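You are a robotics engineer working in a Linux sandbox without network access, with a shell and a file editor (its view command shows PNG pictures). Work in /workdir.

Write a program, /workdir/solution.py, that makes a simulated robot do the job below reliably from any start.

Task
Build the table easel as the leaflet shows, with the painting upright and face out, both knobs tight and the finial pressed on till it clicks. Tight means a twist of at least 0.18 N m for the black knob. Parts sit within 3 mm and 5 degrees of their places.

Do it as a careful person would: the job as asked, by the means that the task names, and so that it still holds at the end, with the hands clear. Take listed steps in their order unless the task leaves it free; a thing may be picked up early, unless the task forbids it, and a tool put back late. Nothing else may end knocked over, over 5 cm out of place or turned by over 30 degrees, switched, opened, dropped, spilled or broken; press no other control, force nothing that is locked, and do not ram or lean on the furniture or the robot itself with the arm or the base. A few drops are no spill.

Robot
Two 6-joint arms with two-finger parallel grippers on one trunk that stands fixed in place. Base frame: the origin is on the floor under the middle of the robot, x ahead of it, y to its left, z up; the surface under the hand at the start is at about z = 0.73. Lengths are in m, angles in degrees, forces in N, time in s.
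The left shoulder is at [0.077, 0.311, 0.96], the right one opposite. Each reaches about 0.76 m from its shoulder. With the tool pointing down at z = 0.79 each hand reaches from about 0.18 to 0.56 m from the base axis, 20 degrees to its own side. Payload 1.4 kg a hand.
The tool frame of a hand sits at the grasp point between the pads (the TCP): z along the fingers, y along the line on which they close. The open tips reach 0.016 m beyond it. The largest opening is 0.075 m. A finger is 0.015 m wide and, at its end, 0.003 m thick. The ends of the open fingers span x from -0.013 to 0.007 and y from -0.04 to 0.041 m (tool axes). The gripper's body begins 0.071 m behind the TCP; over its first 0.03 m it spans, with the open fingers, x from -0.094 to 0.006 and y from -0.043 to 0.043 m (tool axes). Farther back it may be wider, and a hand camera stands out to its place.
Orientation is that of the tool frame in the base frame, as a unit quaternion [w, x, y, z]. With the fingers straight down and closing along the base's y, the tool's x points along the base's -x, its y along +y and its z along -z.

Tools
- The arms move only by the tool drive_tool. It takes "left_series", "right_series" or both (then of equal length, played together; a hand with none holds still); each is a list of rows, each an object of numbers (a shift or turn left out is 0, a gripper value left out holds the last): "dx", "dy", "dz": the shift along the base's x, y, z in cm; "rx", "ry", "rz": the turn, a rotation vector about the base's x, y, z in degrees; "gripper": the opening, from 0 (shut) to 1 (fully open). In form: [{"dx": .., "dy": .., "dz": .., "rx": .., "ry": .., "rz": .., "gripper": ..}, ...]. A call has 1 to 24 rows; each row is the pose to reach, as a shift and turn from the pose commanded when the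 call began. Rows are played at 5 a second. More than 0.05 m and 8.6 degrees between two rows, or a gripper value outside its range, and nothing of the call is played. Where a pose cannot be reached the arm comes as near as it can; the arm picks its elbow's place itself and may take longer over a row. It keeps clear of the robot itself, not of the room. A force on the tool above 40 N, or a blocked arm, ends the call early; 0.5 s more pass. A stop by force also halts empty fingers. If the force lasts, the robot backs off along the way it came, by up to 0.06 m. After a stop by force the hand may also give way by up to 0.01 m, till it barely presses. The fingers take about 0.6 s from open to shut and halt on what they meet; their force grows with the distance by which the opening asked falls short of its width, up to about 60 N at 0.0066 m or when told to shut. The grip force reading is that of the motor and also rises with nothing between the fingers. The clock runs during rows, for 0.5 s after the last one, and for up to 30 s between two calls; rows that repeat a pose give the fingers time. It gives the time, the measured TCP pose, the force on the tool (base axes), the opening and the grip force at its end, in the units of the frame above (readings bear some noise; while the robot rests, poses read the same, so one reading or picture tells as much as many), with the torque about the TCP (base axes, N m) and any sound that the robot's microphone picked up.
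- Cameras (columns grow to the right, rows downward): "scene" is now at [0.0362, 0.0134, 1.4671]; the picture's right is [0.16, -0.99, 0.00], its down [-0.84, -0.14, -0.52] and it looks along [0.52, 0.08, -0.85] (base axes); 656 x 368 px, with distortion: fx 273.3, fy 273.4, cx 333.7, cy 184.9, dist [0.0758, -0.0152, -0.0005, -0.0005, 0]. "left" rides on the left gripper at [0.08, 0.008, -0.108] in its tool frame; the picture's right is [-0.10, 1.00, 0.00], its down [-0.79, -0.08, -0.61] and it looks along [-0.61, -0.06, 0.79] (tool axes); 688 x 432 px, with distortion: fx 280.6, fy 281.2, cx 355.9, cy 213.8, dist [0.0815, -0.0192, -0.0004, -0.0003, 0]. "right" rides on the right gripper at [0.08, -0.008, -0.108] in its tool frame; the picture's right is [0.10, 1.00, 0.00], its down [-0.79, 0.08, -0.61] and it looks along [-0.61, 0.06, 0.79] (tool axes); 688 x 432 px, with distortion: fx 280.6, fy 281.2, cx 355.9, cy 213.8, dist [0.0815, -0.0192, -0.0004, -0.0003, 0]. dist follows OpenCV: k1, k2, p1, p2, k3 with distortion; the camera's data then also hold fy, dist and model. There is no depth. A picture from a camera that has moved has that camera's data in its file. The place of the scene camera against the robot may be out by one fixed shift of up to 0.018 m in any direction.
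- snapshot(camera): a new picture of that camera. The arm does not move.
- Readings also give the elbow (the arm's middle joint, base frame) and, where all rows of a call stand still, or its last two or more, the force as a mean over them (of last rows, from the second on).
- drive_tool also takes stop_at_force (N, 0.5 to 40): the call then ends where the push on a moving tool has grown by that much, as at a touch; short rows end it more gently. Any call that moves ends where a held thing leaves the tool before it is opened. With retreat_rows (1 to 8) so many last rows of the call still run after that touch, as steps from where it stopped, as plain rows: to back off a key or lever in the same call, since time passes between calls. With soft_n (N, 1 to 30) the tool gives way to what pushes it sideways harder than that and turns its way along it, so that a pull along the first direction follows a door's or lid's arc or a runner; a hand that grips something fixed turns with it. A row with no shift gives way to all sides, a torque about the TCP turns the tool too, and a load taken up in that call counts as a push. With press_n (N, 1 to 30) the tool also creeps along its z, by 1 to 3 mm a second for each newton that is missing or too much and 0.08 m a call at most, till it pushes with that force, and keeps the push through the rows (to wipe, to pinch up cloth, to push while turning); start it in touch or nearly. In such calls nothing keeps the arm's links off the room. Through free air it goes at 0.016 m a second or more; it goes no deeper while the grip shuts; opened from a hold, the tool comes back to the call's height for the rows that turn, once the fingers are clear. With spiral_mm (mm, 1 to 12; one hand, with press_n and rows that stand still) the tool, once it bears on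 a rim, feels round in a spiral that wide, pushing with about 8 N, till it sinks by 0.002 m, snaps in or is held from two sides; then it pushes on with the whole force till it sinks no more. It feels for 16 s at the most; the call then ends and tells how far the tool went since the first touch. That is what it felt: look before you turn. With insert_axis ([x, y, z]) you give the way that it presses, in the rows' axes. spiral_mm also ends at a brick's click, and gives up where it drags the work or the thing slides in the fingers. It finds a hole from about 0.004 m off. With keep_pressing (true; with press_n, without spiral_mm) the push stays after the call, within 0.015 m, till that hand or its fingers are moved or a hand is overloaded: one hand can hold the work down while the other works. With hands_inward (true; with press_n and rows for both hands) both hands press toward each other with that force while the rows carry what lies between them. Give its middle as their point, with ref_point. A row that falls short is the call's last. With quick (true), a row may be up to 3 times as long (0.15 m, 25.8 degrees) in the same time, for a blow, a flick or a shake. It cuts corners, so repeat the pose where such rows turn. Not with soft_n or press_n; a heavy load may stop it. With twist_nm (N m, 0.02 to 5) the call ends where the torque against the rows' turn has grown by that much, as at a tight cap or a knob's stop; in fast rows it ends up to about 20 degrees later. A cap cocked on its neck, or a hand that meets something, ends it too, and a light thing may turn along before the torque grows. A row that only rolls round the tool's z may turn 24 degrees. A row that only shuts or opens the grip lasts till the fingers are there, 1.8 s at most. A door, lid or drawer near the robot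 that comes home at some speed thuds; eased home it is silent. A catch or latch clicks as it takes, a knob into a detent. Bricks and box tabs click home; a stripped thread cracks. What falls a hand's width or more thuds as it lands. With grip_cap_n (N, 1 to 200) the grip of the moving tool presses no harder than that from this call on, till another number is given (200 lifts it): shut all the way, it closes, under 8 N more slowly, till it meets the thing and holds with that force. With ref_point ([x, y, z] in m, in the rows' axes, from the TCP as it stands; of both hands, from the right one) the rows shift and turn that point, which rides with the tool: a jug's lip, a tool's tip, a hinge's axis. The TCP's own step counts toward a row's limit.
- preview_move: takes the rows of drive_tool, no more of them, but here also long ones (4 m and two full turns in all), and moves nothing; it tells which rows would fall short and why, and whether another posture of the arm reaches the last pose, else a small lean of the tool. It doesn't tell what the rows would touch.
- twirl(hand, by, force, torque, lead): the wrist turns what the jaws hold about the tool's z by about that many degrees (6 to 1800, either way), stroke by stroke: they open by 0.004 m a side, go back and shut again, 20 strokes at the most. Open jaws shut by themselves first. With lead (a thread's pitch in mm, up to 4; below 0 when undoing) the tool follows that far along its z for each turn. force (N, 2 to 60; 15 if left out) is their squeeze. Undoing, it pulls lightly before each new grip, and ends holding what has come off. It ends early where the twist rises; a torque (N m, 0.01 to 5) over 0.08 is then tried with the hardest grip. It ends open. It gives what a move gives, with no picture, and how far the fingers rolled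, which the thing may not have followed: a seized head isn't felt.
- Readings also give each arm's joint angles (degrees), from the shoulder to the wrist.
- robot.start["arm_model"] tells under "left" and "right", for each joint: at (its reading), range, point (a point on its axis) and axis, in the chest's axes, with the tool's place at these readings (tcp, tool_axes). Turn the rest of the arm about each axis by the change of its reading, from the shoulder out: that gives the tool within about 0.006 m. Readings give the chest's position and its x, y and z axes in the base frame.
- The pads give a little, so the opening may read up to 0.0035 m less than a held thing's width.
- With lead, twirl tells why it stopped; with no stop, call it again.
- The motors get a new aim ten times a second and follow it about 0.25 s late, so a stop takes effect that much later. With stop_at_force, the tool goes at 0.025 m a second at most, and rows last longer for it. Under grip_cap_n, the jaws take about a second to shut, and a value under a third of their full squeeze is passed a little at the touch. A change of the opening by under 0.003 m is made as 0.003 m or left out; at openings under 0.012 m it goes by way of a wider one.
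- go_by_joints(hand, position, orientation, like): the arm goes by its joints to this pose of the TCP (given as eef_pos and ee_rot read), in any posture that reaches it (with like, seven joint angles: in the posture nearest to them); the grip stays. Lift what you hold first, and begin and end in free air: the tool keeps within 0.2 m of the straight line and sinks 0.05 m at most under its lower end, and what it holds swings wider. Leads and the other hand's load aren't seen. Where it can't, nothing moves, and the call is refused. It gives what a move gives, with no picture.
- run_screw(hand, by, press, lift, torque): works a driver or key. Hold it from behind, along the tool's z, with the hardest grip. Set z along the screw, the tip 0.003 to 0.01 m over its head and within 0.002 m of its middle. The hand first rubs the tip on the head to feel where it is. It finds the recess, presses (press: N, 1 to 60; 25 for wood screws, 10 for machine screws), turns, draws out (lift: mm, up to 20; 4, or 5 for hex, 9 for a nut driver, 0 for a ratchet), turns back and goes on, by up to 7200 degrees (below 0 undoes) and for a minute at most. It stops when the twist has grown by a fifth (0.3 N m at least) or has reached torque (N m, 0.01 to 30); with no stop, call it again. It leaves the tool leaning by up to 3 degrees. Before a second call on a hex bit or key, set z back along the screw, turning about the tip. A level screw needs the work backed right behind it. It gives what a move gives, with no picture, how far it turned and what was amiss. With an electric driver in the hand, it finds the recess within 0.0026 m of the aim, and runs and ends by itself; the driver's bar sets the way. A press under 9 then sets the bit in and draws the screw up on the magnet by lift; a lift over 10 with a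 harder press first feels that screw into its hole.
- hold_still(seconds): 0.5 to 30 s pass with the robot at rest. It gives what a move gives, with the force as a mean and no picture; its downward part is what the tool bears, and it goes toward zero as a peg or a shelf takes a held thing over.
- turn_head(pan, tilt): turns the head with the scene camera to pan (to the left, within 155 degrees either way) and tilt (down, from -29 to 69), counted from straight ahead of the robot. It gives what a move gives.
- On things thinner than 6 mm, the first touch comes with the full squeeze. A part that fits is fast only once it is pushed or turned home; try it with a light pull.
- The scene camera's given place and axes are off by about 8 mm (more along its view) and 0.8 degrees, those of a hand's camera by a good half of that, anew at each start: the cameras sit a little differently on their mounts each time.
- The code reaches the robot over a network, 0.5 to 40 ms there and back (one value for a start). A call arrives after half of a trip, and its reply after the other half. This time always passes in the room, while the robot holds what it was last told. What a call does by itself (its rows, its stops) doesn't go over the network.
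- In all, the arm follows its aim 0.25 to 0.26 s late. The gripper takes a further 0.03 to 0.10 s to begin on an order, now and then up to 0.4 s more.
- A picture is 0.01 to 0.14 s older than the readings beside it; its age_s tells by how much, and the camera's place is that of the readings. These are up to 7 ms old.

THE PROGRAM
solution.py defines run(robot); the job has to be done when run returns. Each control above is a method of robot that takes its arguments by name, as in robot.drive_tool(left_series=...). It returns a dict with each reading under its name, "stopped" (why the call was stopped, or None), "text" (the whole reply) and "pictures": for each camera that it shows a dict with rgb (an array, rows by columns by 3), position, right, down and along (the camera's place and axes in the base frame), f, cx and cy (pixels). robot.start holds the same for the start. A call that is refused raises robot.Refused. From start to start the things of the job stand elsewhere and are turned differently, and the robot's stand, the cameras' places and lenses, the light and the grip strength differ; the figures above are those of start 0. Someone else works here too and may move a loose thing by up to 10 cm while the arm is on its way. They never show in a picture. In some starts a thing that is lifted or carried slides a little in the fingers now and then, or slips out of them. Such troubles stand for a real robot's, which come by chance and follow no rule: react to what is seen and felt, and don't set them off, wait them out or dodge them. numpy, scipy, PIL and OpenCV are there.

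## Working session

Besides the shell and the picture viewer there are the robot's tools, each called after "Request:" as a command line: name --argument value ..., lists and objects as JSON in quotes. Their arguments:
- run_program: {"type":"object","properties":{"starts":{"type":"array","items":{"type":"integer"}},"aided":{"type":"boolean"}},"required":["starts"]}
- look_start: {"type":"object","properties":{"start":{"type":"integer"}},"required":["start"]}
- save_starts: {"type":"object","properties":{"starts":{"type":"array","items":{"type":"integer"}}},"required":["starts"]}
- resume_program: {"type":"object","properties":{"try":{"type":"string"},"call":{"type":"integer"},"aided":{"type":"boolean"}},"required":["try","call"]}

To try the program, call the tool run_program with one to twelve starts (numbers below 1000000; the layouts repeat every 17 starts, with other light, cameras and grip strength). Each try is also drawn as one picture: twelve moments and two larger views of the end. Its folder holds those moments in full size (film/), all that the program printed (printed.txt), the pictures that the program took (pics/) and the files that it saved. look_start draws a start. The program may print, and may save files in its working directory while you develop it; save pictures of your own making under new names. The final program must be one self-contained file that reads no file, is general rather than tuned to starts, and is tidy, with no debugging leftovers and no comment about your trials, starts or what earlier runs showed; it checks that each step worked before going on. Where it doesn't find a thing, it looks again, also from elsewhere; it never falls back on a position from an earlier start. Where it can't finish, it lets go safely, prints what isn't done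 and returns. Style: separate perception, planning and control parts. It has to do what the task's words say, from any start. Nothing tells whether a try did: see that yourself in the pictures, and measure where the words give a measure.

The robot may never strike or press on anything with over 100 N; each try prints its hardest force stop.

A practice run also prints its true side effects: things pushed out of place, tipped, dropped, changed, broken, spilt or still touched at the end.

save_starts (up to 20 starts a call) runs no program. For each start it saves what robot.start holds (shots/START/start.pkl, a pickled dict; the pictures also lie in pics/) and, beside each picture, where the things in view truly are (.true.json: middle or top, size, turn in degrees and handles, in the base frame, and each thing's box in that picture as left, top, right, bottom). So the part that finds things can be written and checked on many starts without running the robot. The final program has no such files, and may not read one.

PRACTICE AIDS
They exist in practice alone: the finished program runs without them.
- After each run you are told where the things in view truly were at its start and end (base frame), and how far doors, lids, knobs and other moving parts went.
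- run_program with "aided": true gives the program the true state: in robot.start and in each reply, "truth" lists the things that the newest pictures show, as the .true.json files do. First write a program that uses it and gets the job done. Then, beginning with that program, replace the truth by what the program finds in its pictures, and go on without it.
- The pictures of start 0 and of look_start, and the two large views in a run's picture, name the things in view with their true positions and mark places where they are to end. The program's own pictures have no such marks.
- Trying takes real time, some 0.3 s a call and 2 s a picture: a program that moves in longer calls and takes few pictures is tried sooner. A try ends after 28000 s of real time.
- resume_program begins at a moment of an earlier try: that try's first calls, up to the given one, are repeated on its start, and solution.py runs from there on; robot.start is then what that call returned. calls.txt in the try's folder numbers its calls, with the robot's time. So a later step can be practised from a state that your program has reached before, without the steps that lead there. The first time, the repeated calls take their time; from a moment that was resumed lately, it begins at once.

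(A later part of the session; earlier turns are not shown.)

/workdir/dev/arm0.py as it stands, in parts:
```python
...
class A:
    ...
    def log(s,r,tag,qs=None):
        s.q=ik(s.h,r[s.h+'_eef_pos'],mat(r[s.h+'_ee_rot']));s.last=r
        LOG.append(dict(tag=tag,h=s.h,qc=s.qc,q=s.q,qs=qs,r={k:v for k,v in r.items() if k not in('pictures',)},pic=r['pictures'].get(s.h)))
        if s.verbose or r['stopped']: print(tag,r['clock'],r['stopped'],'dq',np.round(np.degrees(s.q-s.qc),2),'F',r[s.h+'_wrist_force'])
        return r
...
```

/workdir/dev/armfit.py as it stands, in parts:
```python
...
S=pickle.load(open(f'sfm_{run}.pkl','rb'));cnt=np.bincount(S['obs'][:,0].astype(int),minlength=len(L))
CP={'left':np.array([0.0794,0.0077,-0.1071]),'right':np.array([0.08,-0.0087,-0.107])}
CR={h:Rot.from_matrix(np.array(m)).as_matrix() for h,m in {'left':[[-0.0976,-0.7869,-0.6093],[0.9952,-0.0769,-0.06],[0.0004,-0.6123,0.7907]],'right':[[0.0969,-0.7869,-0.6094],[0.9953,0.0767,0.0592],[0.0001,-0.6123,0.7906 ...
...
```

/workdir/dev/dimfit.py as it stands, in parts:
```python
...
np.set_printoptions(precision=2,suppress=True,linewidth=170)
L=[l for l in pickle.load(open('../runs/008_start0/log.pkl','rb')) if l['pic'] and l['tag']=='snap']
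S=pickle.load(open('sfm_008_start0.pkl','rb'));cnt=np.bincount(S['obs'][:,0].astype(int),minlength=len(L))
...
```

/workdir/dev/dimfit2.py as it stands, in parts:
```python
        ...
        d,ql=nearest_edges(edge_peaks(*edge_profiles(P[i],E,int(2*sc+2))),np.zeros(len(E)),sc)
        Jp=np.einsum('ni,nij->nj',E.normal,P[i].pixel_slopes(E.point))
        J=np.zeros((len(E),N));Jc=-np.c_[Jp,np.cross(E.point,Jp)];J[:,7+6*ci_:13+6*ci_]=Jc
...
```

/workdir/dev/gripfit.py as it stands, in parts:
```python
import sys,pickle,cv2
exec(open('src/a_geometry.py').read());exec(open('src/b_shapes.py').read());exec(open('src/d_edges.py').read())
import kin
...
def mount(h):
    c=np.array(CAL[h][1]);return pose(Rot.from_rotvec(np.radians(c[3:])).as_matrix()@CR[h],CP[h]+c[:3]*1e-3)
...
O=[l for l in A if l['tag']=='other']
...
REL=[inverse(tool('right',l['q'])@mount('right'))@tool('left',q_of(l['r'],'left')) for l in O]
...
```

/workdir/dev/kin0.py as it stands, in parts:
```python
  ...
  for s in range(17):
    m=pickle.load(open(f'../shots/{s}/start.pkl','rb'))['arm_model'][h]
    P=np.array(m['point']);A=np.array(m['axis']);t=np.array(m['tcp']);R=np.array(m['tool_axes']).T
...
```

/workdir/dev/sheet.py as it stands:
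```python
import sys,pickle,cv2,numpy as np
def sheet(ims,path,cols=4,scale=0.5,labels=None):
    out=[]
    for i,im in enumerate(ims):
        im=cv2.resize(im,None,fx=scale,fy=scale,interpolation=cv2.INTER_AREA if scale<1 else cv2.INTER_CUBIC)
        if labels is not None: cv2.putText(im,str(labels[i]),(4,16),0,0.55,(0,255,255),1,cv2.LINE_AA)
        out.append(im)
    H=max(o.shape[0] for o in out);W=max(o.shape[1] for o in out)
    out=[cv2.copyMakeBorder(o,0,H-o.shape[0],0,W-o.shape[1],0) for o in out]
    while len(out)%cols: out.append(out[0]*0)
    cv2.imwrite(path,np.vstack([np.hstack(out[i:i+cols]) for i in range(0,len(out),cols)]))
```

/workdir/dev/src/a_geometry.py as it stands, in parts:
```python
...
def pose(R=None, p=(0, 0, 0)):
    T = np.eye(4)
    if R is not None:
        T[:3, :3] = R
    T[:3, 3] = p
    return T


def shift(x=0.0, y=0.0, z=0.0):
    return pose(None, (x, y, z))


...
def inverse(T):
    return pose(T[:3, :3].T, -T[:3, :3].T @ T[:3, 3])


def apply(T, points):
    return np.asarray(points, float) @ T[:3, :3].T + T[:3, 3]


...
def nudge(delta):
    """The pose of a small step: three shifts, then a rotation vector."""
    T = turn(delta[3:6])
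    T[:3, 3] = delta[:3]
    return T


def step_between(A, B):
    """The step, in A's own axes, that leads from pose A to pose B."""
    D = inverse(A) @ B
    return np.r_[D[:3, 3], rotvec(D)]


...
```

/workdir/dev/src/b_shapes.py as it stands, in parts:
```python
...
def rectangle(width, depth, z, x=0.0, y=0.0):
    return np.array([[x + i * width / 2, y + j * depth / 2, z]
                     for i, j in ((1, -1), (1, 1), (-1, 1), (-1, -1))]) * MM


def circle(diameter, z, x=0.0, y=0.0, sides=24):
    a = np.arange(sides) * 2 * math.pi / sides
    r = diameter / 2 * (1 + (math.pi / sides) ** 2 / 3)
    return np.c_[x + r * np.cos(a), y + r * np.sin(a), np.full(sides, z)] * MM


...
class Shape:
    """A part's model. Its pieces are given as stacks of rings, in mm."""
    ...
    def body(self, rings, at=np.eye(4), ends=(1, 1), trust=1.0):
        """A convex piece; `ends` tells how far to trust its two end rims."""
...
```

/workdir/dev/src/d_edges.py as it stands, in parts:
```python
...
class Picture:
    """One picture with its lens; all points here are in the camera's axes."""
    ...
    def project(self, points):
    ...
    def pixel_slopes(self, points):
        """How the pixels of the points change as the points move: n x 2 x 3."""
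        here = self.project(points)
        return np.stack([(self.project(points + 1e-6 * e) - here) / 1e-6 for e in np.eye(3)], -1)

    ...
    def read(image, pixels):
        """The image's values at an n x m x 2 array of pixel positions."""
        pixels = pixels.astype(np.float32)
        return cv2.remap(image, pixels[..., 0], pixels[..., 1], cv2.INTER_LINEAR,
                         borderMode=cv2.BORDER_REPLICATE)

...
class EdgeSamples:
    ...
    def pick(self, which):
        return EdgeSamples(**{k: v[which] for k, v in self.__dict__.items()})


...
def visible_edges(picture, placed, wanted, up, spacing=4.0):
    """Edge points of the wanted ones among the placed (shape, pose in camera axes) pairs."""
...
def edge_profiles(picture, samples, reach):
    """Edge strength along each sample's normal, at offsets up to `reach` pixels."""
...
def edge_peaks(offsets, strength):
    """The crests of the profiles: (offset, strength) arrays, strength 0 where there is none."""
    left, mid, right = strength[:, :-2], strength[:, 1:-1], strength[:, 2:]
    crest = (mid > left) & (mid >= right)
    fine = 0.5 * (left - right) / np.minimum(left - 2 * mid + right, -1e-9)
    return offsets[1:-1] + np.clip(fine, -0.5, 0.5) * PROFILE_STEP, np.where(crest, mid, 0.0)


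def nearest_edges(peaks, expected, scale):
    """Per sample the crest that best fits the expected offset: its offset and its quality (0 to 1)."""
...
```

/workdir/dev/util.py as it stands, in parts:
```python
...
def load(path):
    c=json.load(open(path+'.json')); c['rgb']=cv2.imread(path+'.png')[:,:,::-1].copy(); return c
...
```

View /tmp/a0.png

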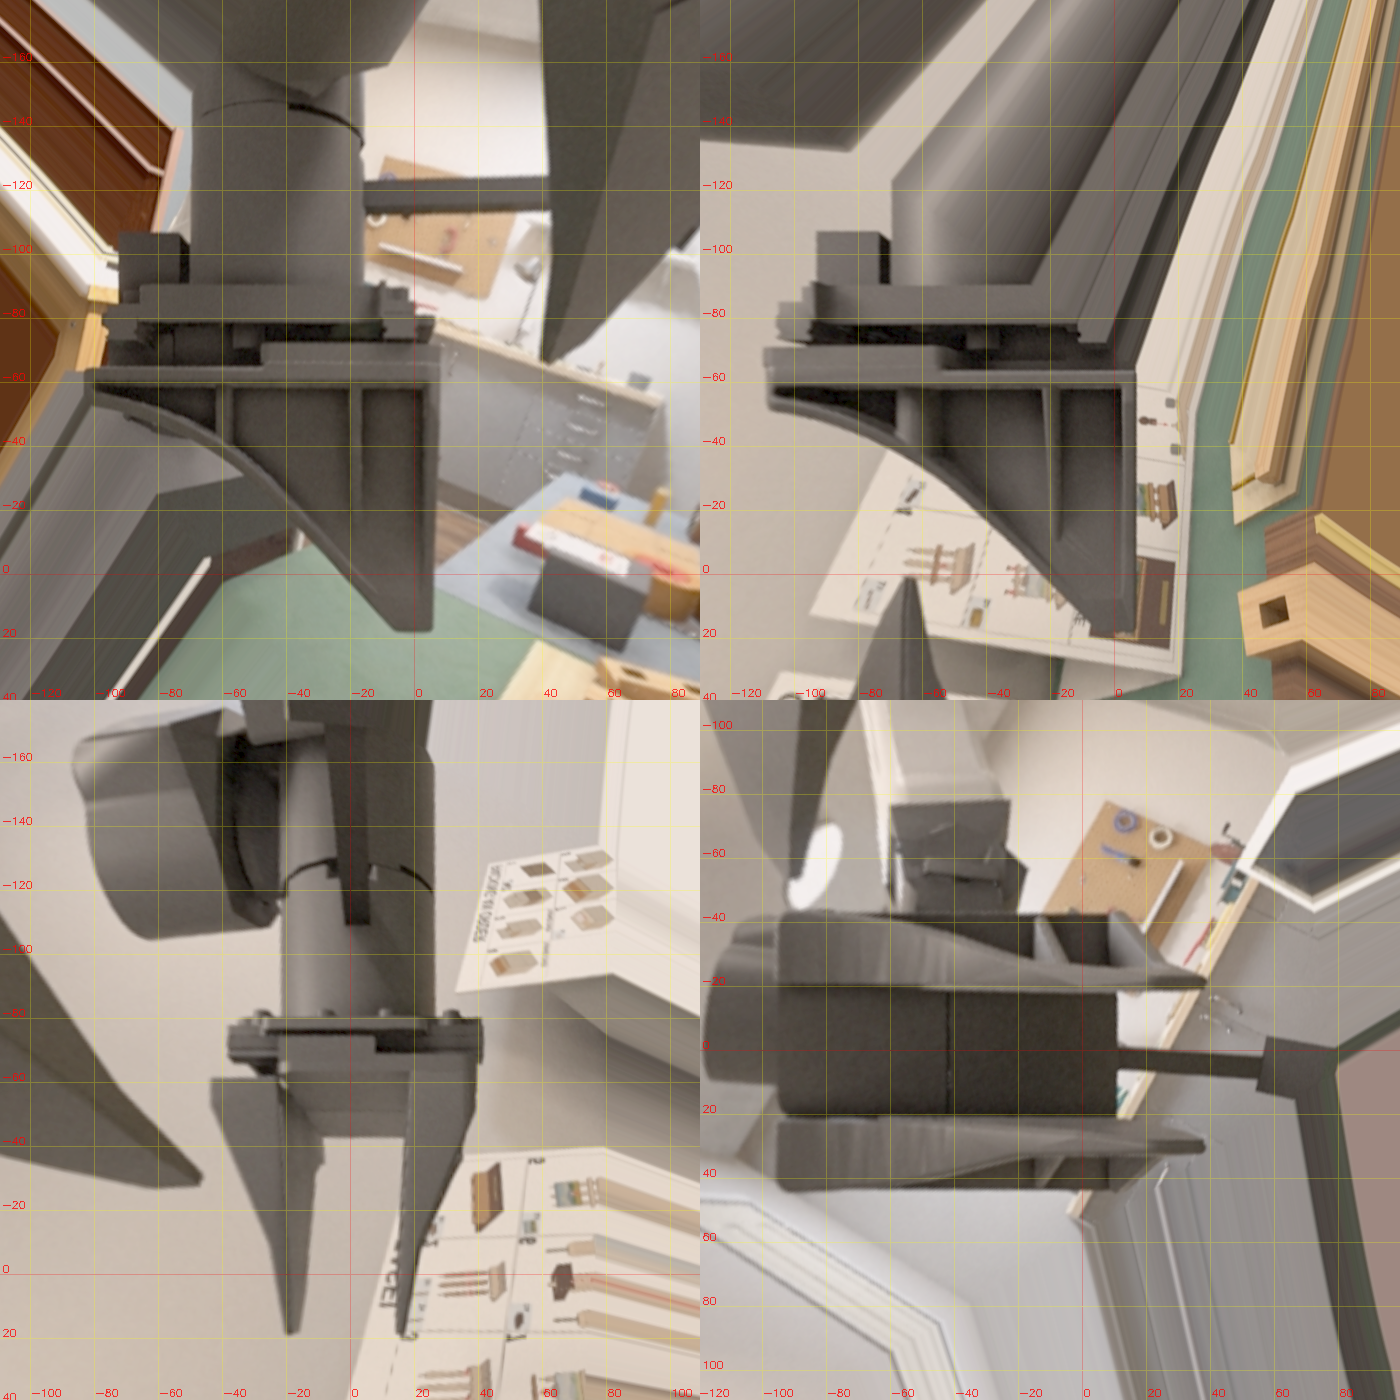

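```bash
cd /workdir/dev
cat > gripfit2.py <<'E'
from gripfit import *
np.set_printoptions(precision=2,suppress=True,linewidth=170)
FD=dict(zt=17.,xt0=-6.,xt1=6.,tt=3.,gt=0.,x10=-28.,x11=6.,t1=8.,g1=0.,x20=-51.,x21=6.,t2=15.,g2=0.,x31=6.,t3=25.,g3=0.)
def finger(d,s):
    o=type('o',(),d);S=Shape()
    def ring(z,x0,x1,g,t): return rectangle(x1-x0,t-g,z,(x0+x1)/2,s*(t+g)/2)
    r=[ring(-58,-80,o.x31,o.g3,o.t3),ring(-30,o.x20,o.x21,o.g2,o.t2),ring(-8,o.x10,o.x11,o.g1,o.t1),ring(o.zt,o.xt0,o.xt1,o.gt,o.tt)]
    for k in range(3): S.body(r[k:k+2],ends=(0,int(k==2)))
    m=(S.start+S.end)/2*1000
    S.trust[(m[:,0]<-5)&(m[:,2]<10)&((s*S.face_a[:,1]>0.5)|(s*S.face_b[:,1]>0.5)|(m[:,2]<-30))]=0
    return S
M0={h:pose(CR[h],CP[h]) for h in CP}
V=[] # picture, nuisance key, T(tool in cam), width
for s in range(17):
    st=pickle.load(open(f'../shots/{s}/start.pkl','rb'))
    for h in M0: V.append([Picture(st['pictures'][h]),(s,h),h,st[h+'_grip_width']])
for l in A:
    if l['tag']=='own': V.append([Picture(l['pic']),(0,l['h']),l['h'],l['r'][l['h']+'_grip_width']])
for k in(0,1,2,3,5,6): V.append([Picture(O[k]['pic']),k,None,O[k]['r']['left_grip_width']])
keys=list(dict.fromkeys(v[1] for v in V));dev=np.zeros((len(keys),6));pk=list(FD);d=dict(FD)
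def Tc(v):
    k=keys.index(v[1]);return inverse(nudge(dev[k]))@(inverse(M0[v[2]]) if v[2] else REL[v[1]])
def edges(v,sh):
    T=Tc(v);pl=[(sh[s],T@shift(y=s*v[3]/2)) for s in(1,-1)];return visible_edges(v[0],pl,[0,1],np.zeros(3),3),pl
N=6*len(keys)+len(pk)
for it,sc in enumerate([10,8,6,4,3,2,2,1.5,1,1,1]):
    sh={s:finger(d,s) for s in(1,-1)};pert={s:{k:finger({**d,k:d[k]+.01},s) for k in pk} for s in(1,-1)};H=np.zeros((N,N));g=np.zeros(N);R=[]
    for v in V:
        E,pl=edges(v,sh);P=v[0];E=E.pick(E.contour|(sc<2.5))
        r,ql=nearest_edges(edge_peaks(*edge_profiles(P,E,int(2*sc+2))),np.zeros(len(E)),sc)
        Jp=np.einsum('ni,nij->nj',E.normal,P.pixel_slopes(E.point));J=np.zeros((len(E),N));k=keys.index(v[1])
        J[:,6*k:6*k+6]=-np.c_[Jp,np.cross(E.point,Jp)]
        for o,s in enumerate((1,-1)):
            m=np.flatnonzero(E.owner==o);Jl=Jp[m]@pl[o][1][:3,:3];e=E.edge[m]
            for j,kk in enumerate(pk):
                s1=pert[s][kk];J[m,N-len(pk)+j]=np.sum(Jl*(s1.start[e]+(s1.end[e]-s1.start[e])*E.along[m,None]-E.local[m]),1)/.01
        n=np.unique(E.line,return_inverse=True,return_counts=True);nl=n[2][n[1]]
        w=ql*E.trust**2/(0.25**2+nl*0.1**2)/(1+(r/(0.6*sc))**2)**2/max(1,sc/1.5)**2
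        H+=J.T@(J*w[:,None]);g+=J.T@(w*r);R.append(r[(ql>.5)&E.contour])
    pw=np.r_[np.tile([1/.003**2]*3+[1/.007**2]*3,len(keys)),np.full(len(pk),1/(0.3 if it<3 else 2)**2)]
    dx=np.linalg.solve(H+np.diag(pw),g-pw*np.r_[dev.ravel(),[d[k]-FD[k] for k in pk]]);dev+=dx[:-len(pk)].reshape(-1,6)
    for j,k in enumerate(pk):d[k]+=dx[N-len(pk)+j]
    print(sc,np.median(abs(np.concatenate(R))).round(3))
print({k:round(float(x),2) for k,x in d.items()})
u=np.r_[[1e3]*3,[57.3]*3];print(dev[:34].mean(0)*u,dev[:34].std(0)*u);print(dev[34:]*u)
for k in(0,1):print(step_between(M0[keys[k][1]],mount(keys[k][1]))*u,dev[k]*u)
ims=[]
for i in(0,7,12,35,37,40,42,44):
    v=V[i];E,_=edges(v,sh);c=E.pixel.mean(0);z=2.6;Mx=np.array([[z,0,350-z*c[0]],[0,z,190-z*c[1]]]);im=cv2.warpAffine((255*(v[0].rgb[:,:,::-1]/255.)**.6).astype(np.uint8),Mx,(700,380),flags=cv2.INTER_CUBIC)
    for p,ct in zip(E.pixel@Mx[:,:2].T+Mx[:,2],E.contour): cv2.circle(im,tuple((p*16).astype(int)),14,(0,255,0) if ct else (0,0,255),-1,cv2.LINE_AA,4)
    ims.append(im)
sheet(ims,'/tmp/a0.png',2,1)
E
time python gripfit2.py
```

```text
10 4.06
8 1.206
6 0.459
4 0.319
3 0.251
2 0.208
2 0.185
1.5 0.169
1 0.152
1 0.138
1 0.131
{'zt': 18.66, 'xt0': -6.0, 'xt1': 5.89, 'tt': 2.75, 'gt': -0.05, 'x10': -29.19, 'x11': 5.93, 't1': 7.36, 'g1': 0.72, 'x20': -49.01, 'x21': 5.99, 't2': 16.45, 'g2': 2.16, 'x31': 7.24, 't3': 26.59, 'g3': 2.95}
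[ 0.47 -0.69  1.05  0.09  0.11 -0.02] [2.19 2.83 5.07 0.3  0.25 0.29]
[[-1.28 -0.21  0.3   0.2  -0.05  0.27]
 [-0.5  -0.93  0.73  0.22  0.56 -0.44]
 [-0.1   0.23  3.04  0.52  0.14 -0.34]
 [ 1.79  1.7   0.81 -0.14  0.02  0.02]
 [-1.56  1.59 -4.88  0.55  0.09  0.19]
 [-2.09 -2.03 -2.42 -0.33  0.46  0.11]]
[-0.3   0.99 -6.47 -0.06 -0.49  0.3 ] [-1.56 -0.35 -3.17  0.02 -0.1  -0.09]
[-0.32 -1.36 -1.26 -0.29 -0.2  -0.67] [ 0.54 -3.17  2.09 -0.17 -0.49 -0.33]
real	0m4.035s
user	0m7.194s
sys	0m0.433s
```

View /tmp/a0.png

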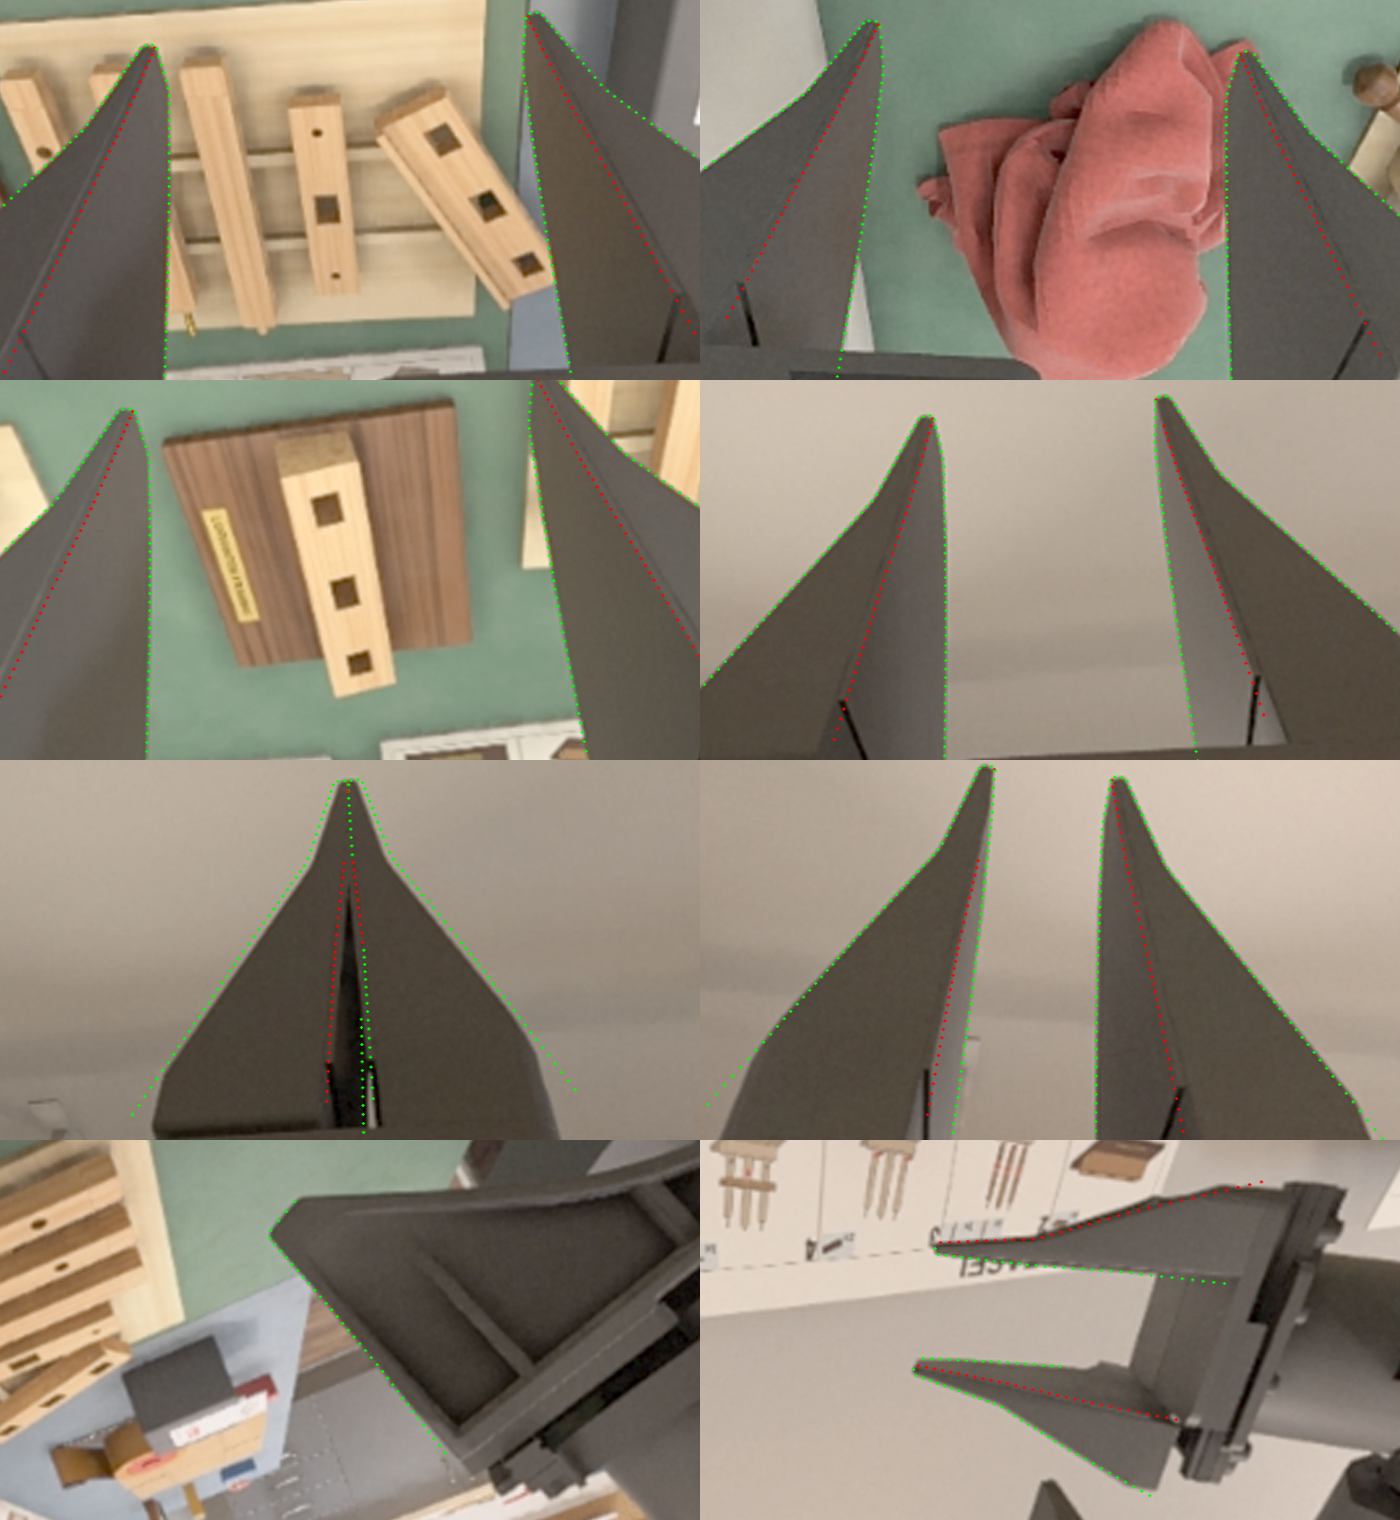

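```bash
cd /workdir/dev
python - <<'E'
import pickle,json,numpy as np
F=pickle.load(open('fit.pkl','rb'));print({k:round(float(v),1) for k,v in F['dim'].items()})
for n,t in zip(F['names'],F['T']):
    if n in('tray','board','peg','painting','holder','base','upright'):print(n,t[:3,3].round(4),np.degrees(np.arctan2(t[1,0],t[0,0])).round())
j=json.load(open('../shots/3/pics/000_scene.true.json'));print(str(j)[:700])
E
ls ../shots/3 ../shots/3/pics; python - <<'E'
import sys;sys.path.insert(0,'/workdir/dev')
from sheet import *
ims=[cv2.imread(f'/workdir/shots/{s}/pics/000_scene.png')[30:290,60:640] for s in range(17)]
sheet(ims,'/tmp/a0.png',3,0.88,list(range(17)))
E
```

```text
{'lean': 9.7, 'plate_t': 13.5, 'plate_w': 199.8, 'plate_d': 169.9, 'label_y': -66.0, 'label_w': 100.4, 'label_d': 14.3, 'beam_y': 7.4, 'beam_z': 47.2, 'beam_l': 188.1, 'beam_w': 42.0, 'pitch': 66.0, 'b_hu': 22.3, 'b_hm': 26.2, 'b_hd': 16.2, 'up_w': 22.0, 'bar_t': 15.7, 'mast_w': 26.0, 'foot_c': 1.5, 'foot_h': 2.9, 'up_len': 218.9, 'up_tap': 6.7, 'up_topw': 15.8, 'up_topd': 10.1, 'stud_d': 5.7, 'up_tot': 250.0, 'peg_z': 54.0, 'peg_hole': 10.3, 'mast_len': 241.0, 'mast_tap': 6.6, 'mast_topw': 19.9, 'mast_topd': 10.0, 'dowel_d': 8.0, 'mast_tot': 252.0, 'led_l': 188.1, 'led_w': 49.9, 'led_back': 17.0, 'led_t': 13.7, 'led_h': 20.4, 'lip_w': 6.0, 'lip_l': 187.8, 'l_hu': 23.2, 'l_hm': 27.1, 'l_hd': 17.1, 'rail_l': 171.9, 'rail_w': 31.9, 'rail_t': 13.7, 'r_hm': 27.2, 'r_hd': 17.1, 'r_bore': 7.3, 'ho_l': 47.7, 'ho_w': 49.8, 'ho_back': 16.9, 'ho_t': 13.8, 'ho_h': 19.5, 'ho_lipw': 5.7, 'ho_lipl': 47.1, 'h_hm': 27.3, 'h_hd': 17.3, 'peg_l': 48.0, 'peg_d': 9.4, 'peg_c': 1.5, 'col_d': 19.8, 'col_t': 9.1, 'col_b': 6.8, 'knob_d': 27.6, 'knob_t': 15.3, 'knob_c': 1.5, 'f_d0': 18.0, 'f_z1': 11.6, 'f_z2': 13.9, 'f_d2':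 13.9, 'f_z3': 22.0, 'f_d3': 23.3, 'f_z4': 27.2, 'f_z5': 30.6, 'f_d5': 19.7, 'f_z6': 36.8, 'f_d6': 4.3, 'pa_l': 169.8, 'pa_t': 15.5, 'pa_h': 110.0, 'rb_l': 300.1, 'rb_w': 290.0, 'rb_t': 5.9, 'rib_y': 35.1, 'rib_w': 9.8, 'rib_l': 300.0, 'fb_l': 280.1, 'fb_w': 290.0, 'fb_t': 5.0}
base [0.5347 0.1104 0.7302] -178.0
upright [0.4062 0.2474 0.752 ] -91.0
upright [0.407  0.3014 0.752 ] -91.0
tray [0.5281 0.3737 0.7297] -91.0
board [ 0.533  -0.2091  0.7306] -90.0
holder [ 0.6383 -0.139   0.7497] 90.0
peg [ 0.433  -0.109   0.7489] -90.0
peg [ 0.4329 -0.1591  0.7489] -90.0
painting [ 0.5334 -0.3097  0.7353] 180.0
{'time_s': 0.0, 'things': [{'name': 'easel base', 'centre': [0.412, 0.157, 0.756], 'size': [0.2, 0.17, 0.051], 'yaw': 179.0, 'tilt': 0, 'foot_top_z': [0.73, 0.781], 'box': [282, 145, 356, 216]}, {'name': 'easel upright', 'centre': [0.549, 0.309, 0.752], 'size': [0.022, 0.016, 0.25], 'yaw': -85.0, 'tilt': 90, 'foot_top_z': [0.744, 0.76], 'box': [273, 102, 299, 163]}, {'name': 'stop peg', 'centre': [0.443, 0.003, 0.749], 'size': [0.01, 0.01, 0.048], 'yaw': -94.0, 'tilt': 90, 'foot_top_z': [0.743, 0.755], 'box': [369, 173, 377, 188]}, {'name': 'brass collar', 'centre': [0.496, -0.089, 0.74], 'size': [0.02, 0.02, 0.009], 'yaw': 161.0, 'tilt': 0, 'foot_top_z': [0.736, 0.745], 'box': [403, 171, 41
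../shots/3:
pics
start.pkl

../shots/3/pics:
000_left.json
000_left.png
000_left.true.json
000_right.json
000_right.png
000_right.true.json
000_scene.json
000_scene.png
000_scene.true.json
```

View /tmp/a0.png

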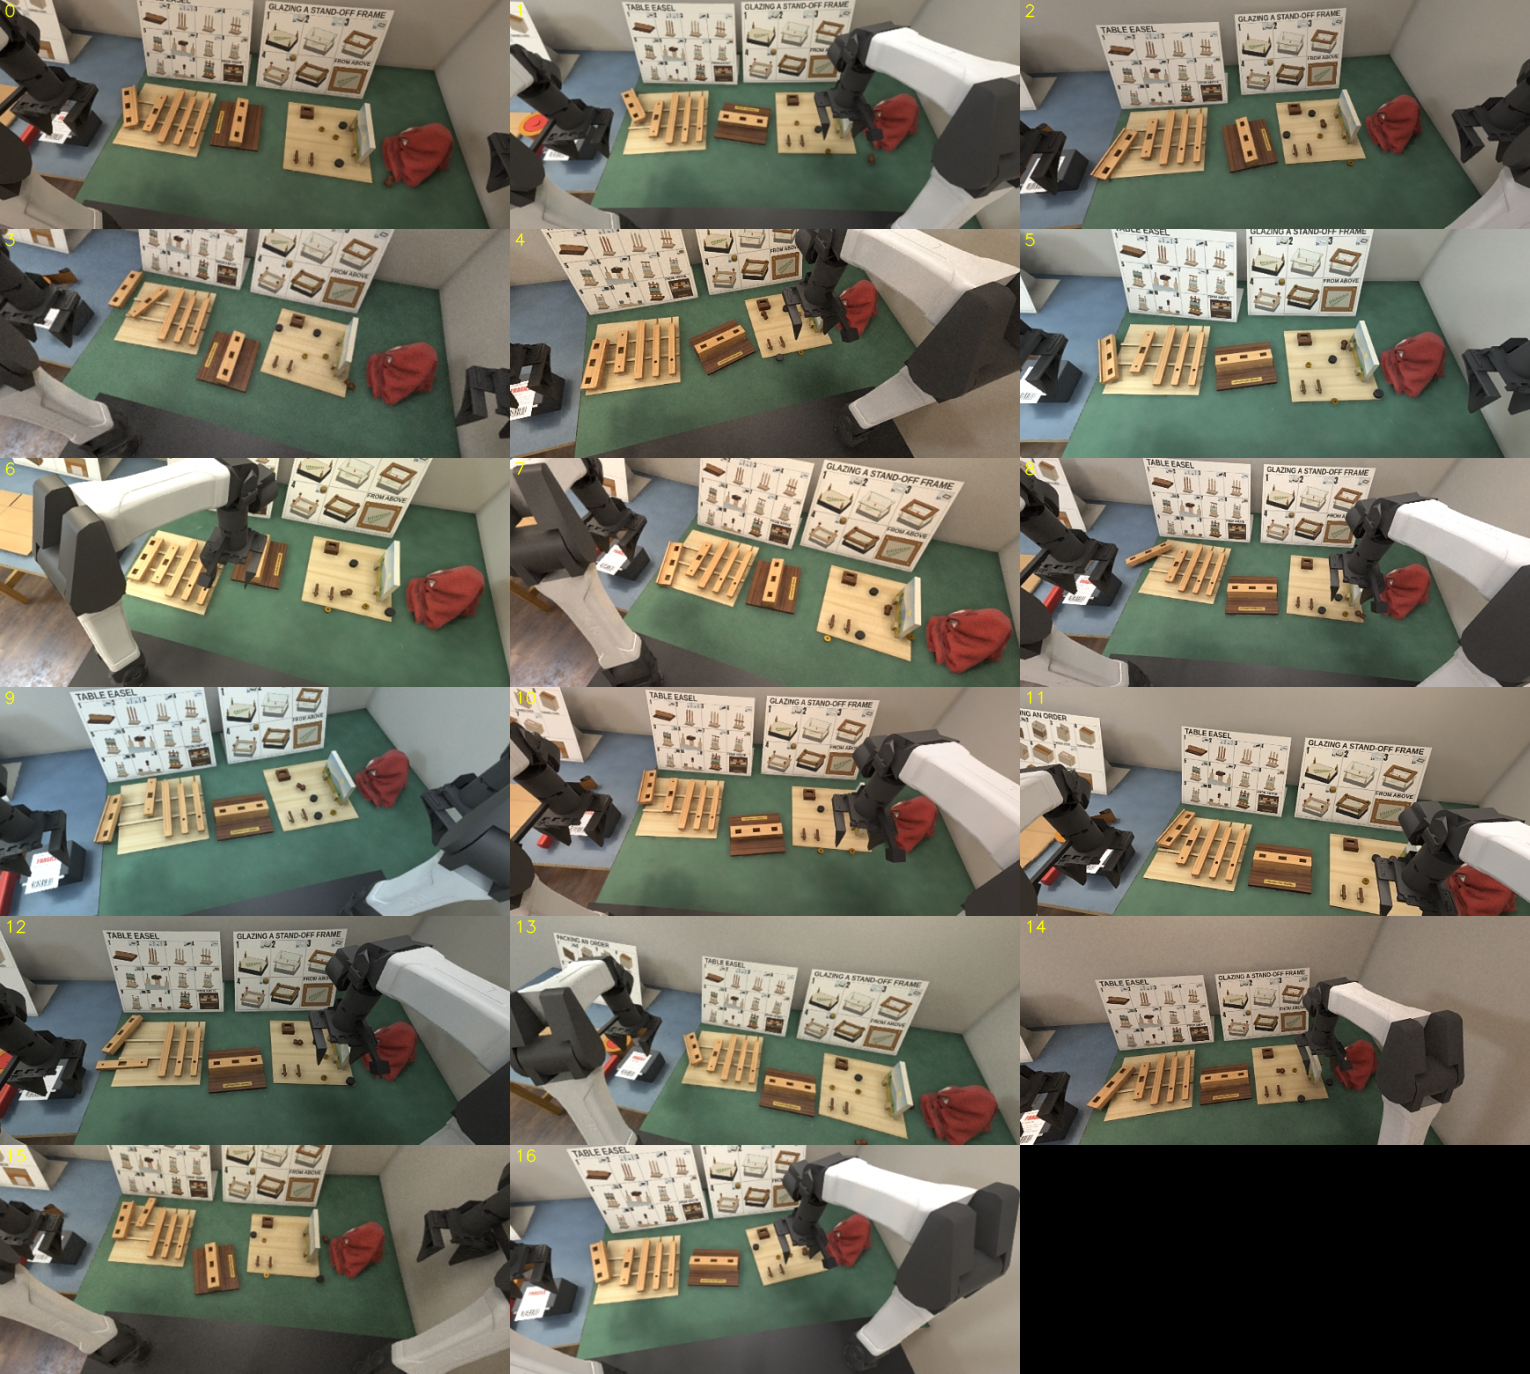

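```bash
cd /workdir/dev && cat > /tmp/c.py <<'E'
import os;os.chdir('/workdir/dev');import sys;sys.path.insert(0,'.')
import pickle
exec(open('src/a_geometry.py').read());exec(open('src/b_shapes.py').read());exec(open('src/d_edges.py').read())
from sheet import sheet
F=pickle.load(open('fit.pkl','rb'));A=pickle.load(open('../runs/008_start0/log.pkl','rb'));L=[l for l in A if l['pic'] and l['tag']=='snap']
def rect(i,c,W=480,H=400,s=3.0):
    P=Picture(L[i]['pic']);a,b=np.meshgrid((np.arange(W)-W/2)/s,(np.arange(H)-H/2)/s)
    pts=np.array(c)+(-a[...,None]*Y-b[...,None]*X)*1e-3
    im=P.read(P.rgb[:,:,::-1].copy(),P.project(apply(inverse(F['cams'][i]),pts)));im=(255*(im/255.)**.8).astype(np.uint8);g=im.copy()
    for t in range(-200,201,20):
        x=int(W/2+t*s);y=int(H/2+t*s);cv2.line(g,(x,0),(x,H),(255,0,0) if t else (0,0,255));cv2.line(g,(0,y),(W,y),(255,0,0) if t else (0,0,255))
    cv2.putText(im,str(((F['cams'][i][:3,3]-c)*1000).round()),(4,H-6),0,.5,(0,0,255));return cv2.addWeighted(im,.8,g,.2,0)
ims=[]
for c,s in(((0.433,-0.134,0.742),4),((0.533,-0.309,0.745),1.9)):
    c=np.array(c);sc=[]
    for i in F['use']:
        p=apply(inverse(F['cams'][i]),c);px=Picture(L[i]['pic']).project(p)
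        if 80<px[0]<600 and 30<px[1]<190: sc.append((np.linalg.norm(p),i))
    sc.sort()
    for d,i in sc[:6:2]:ims.append(rect(i,c,s=s))
sheet(ims,'/tmp/a0.png',3,1)
E
python /tmp/c.py
```

```text
(no output)
```

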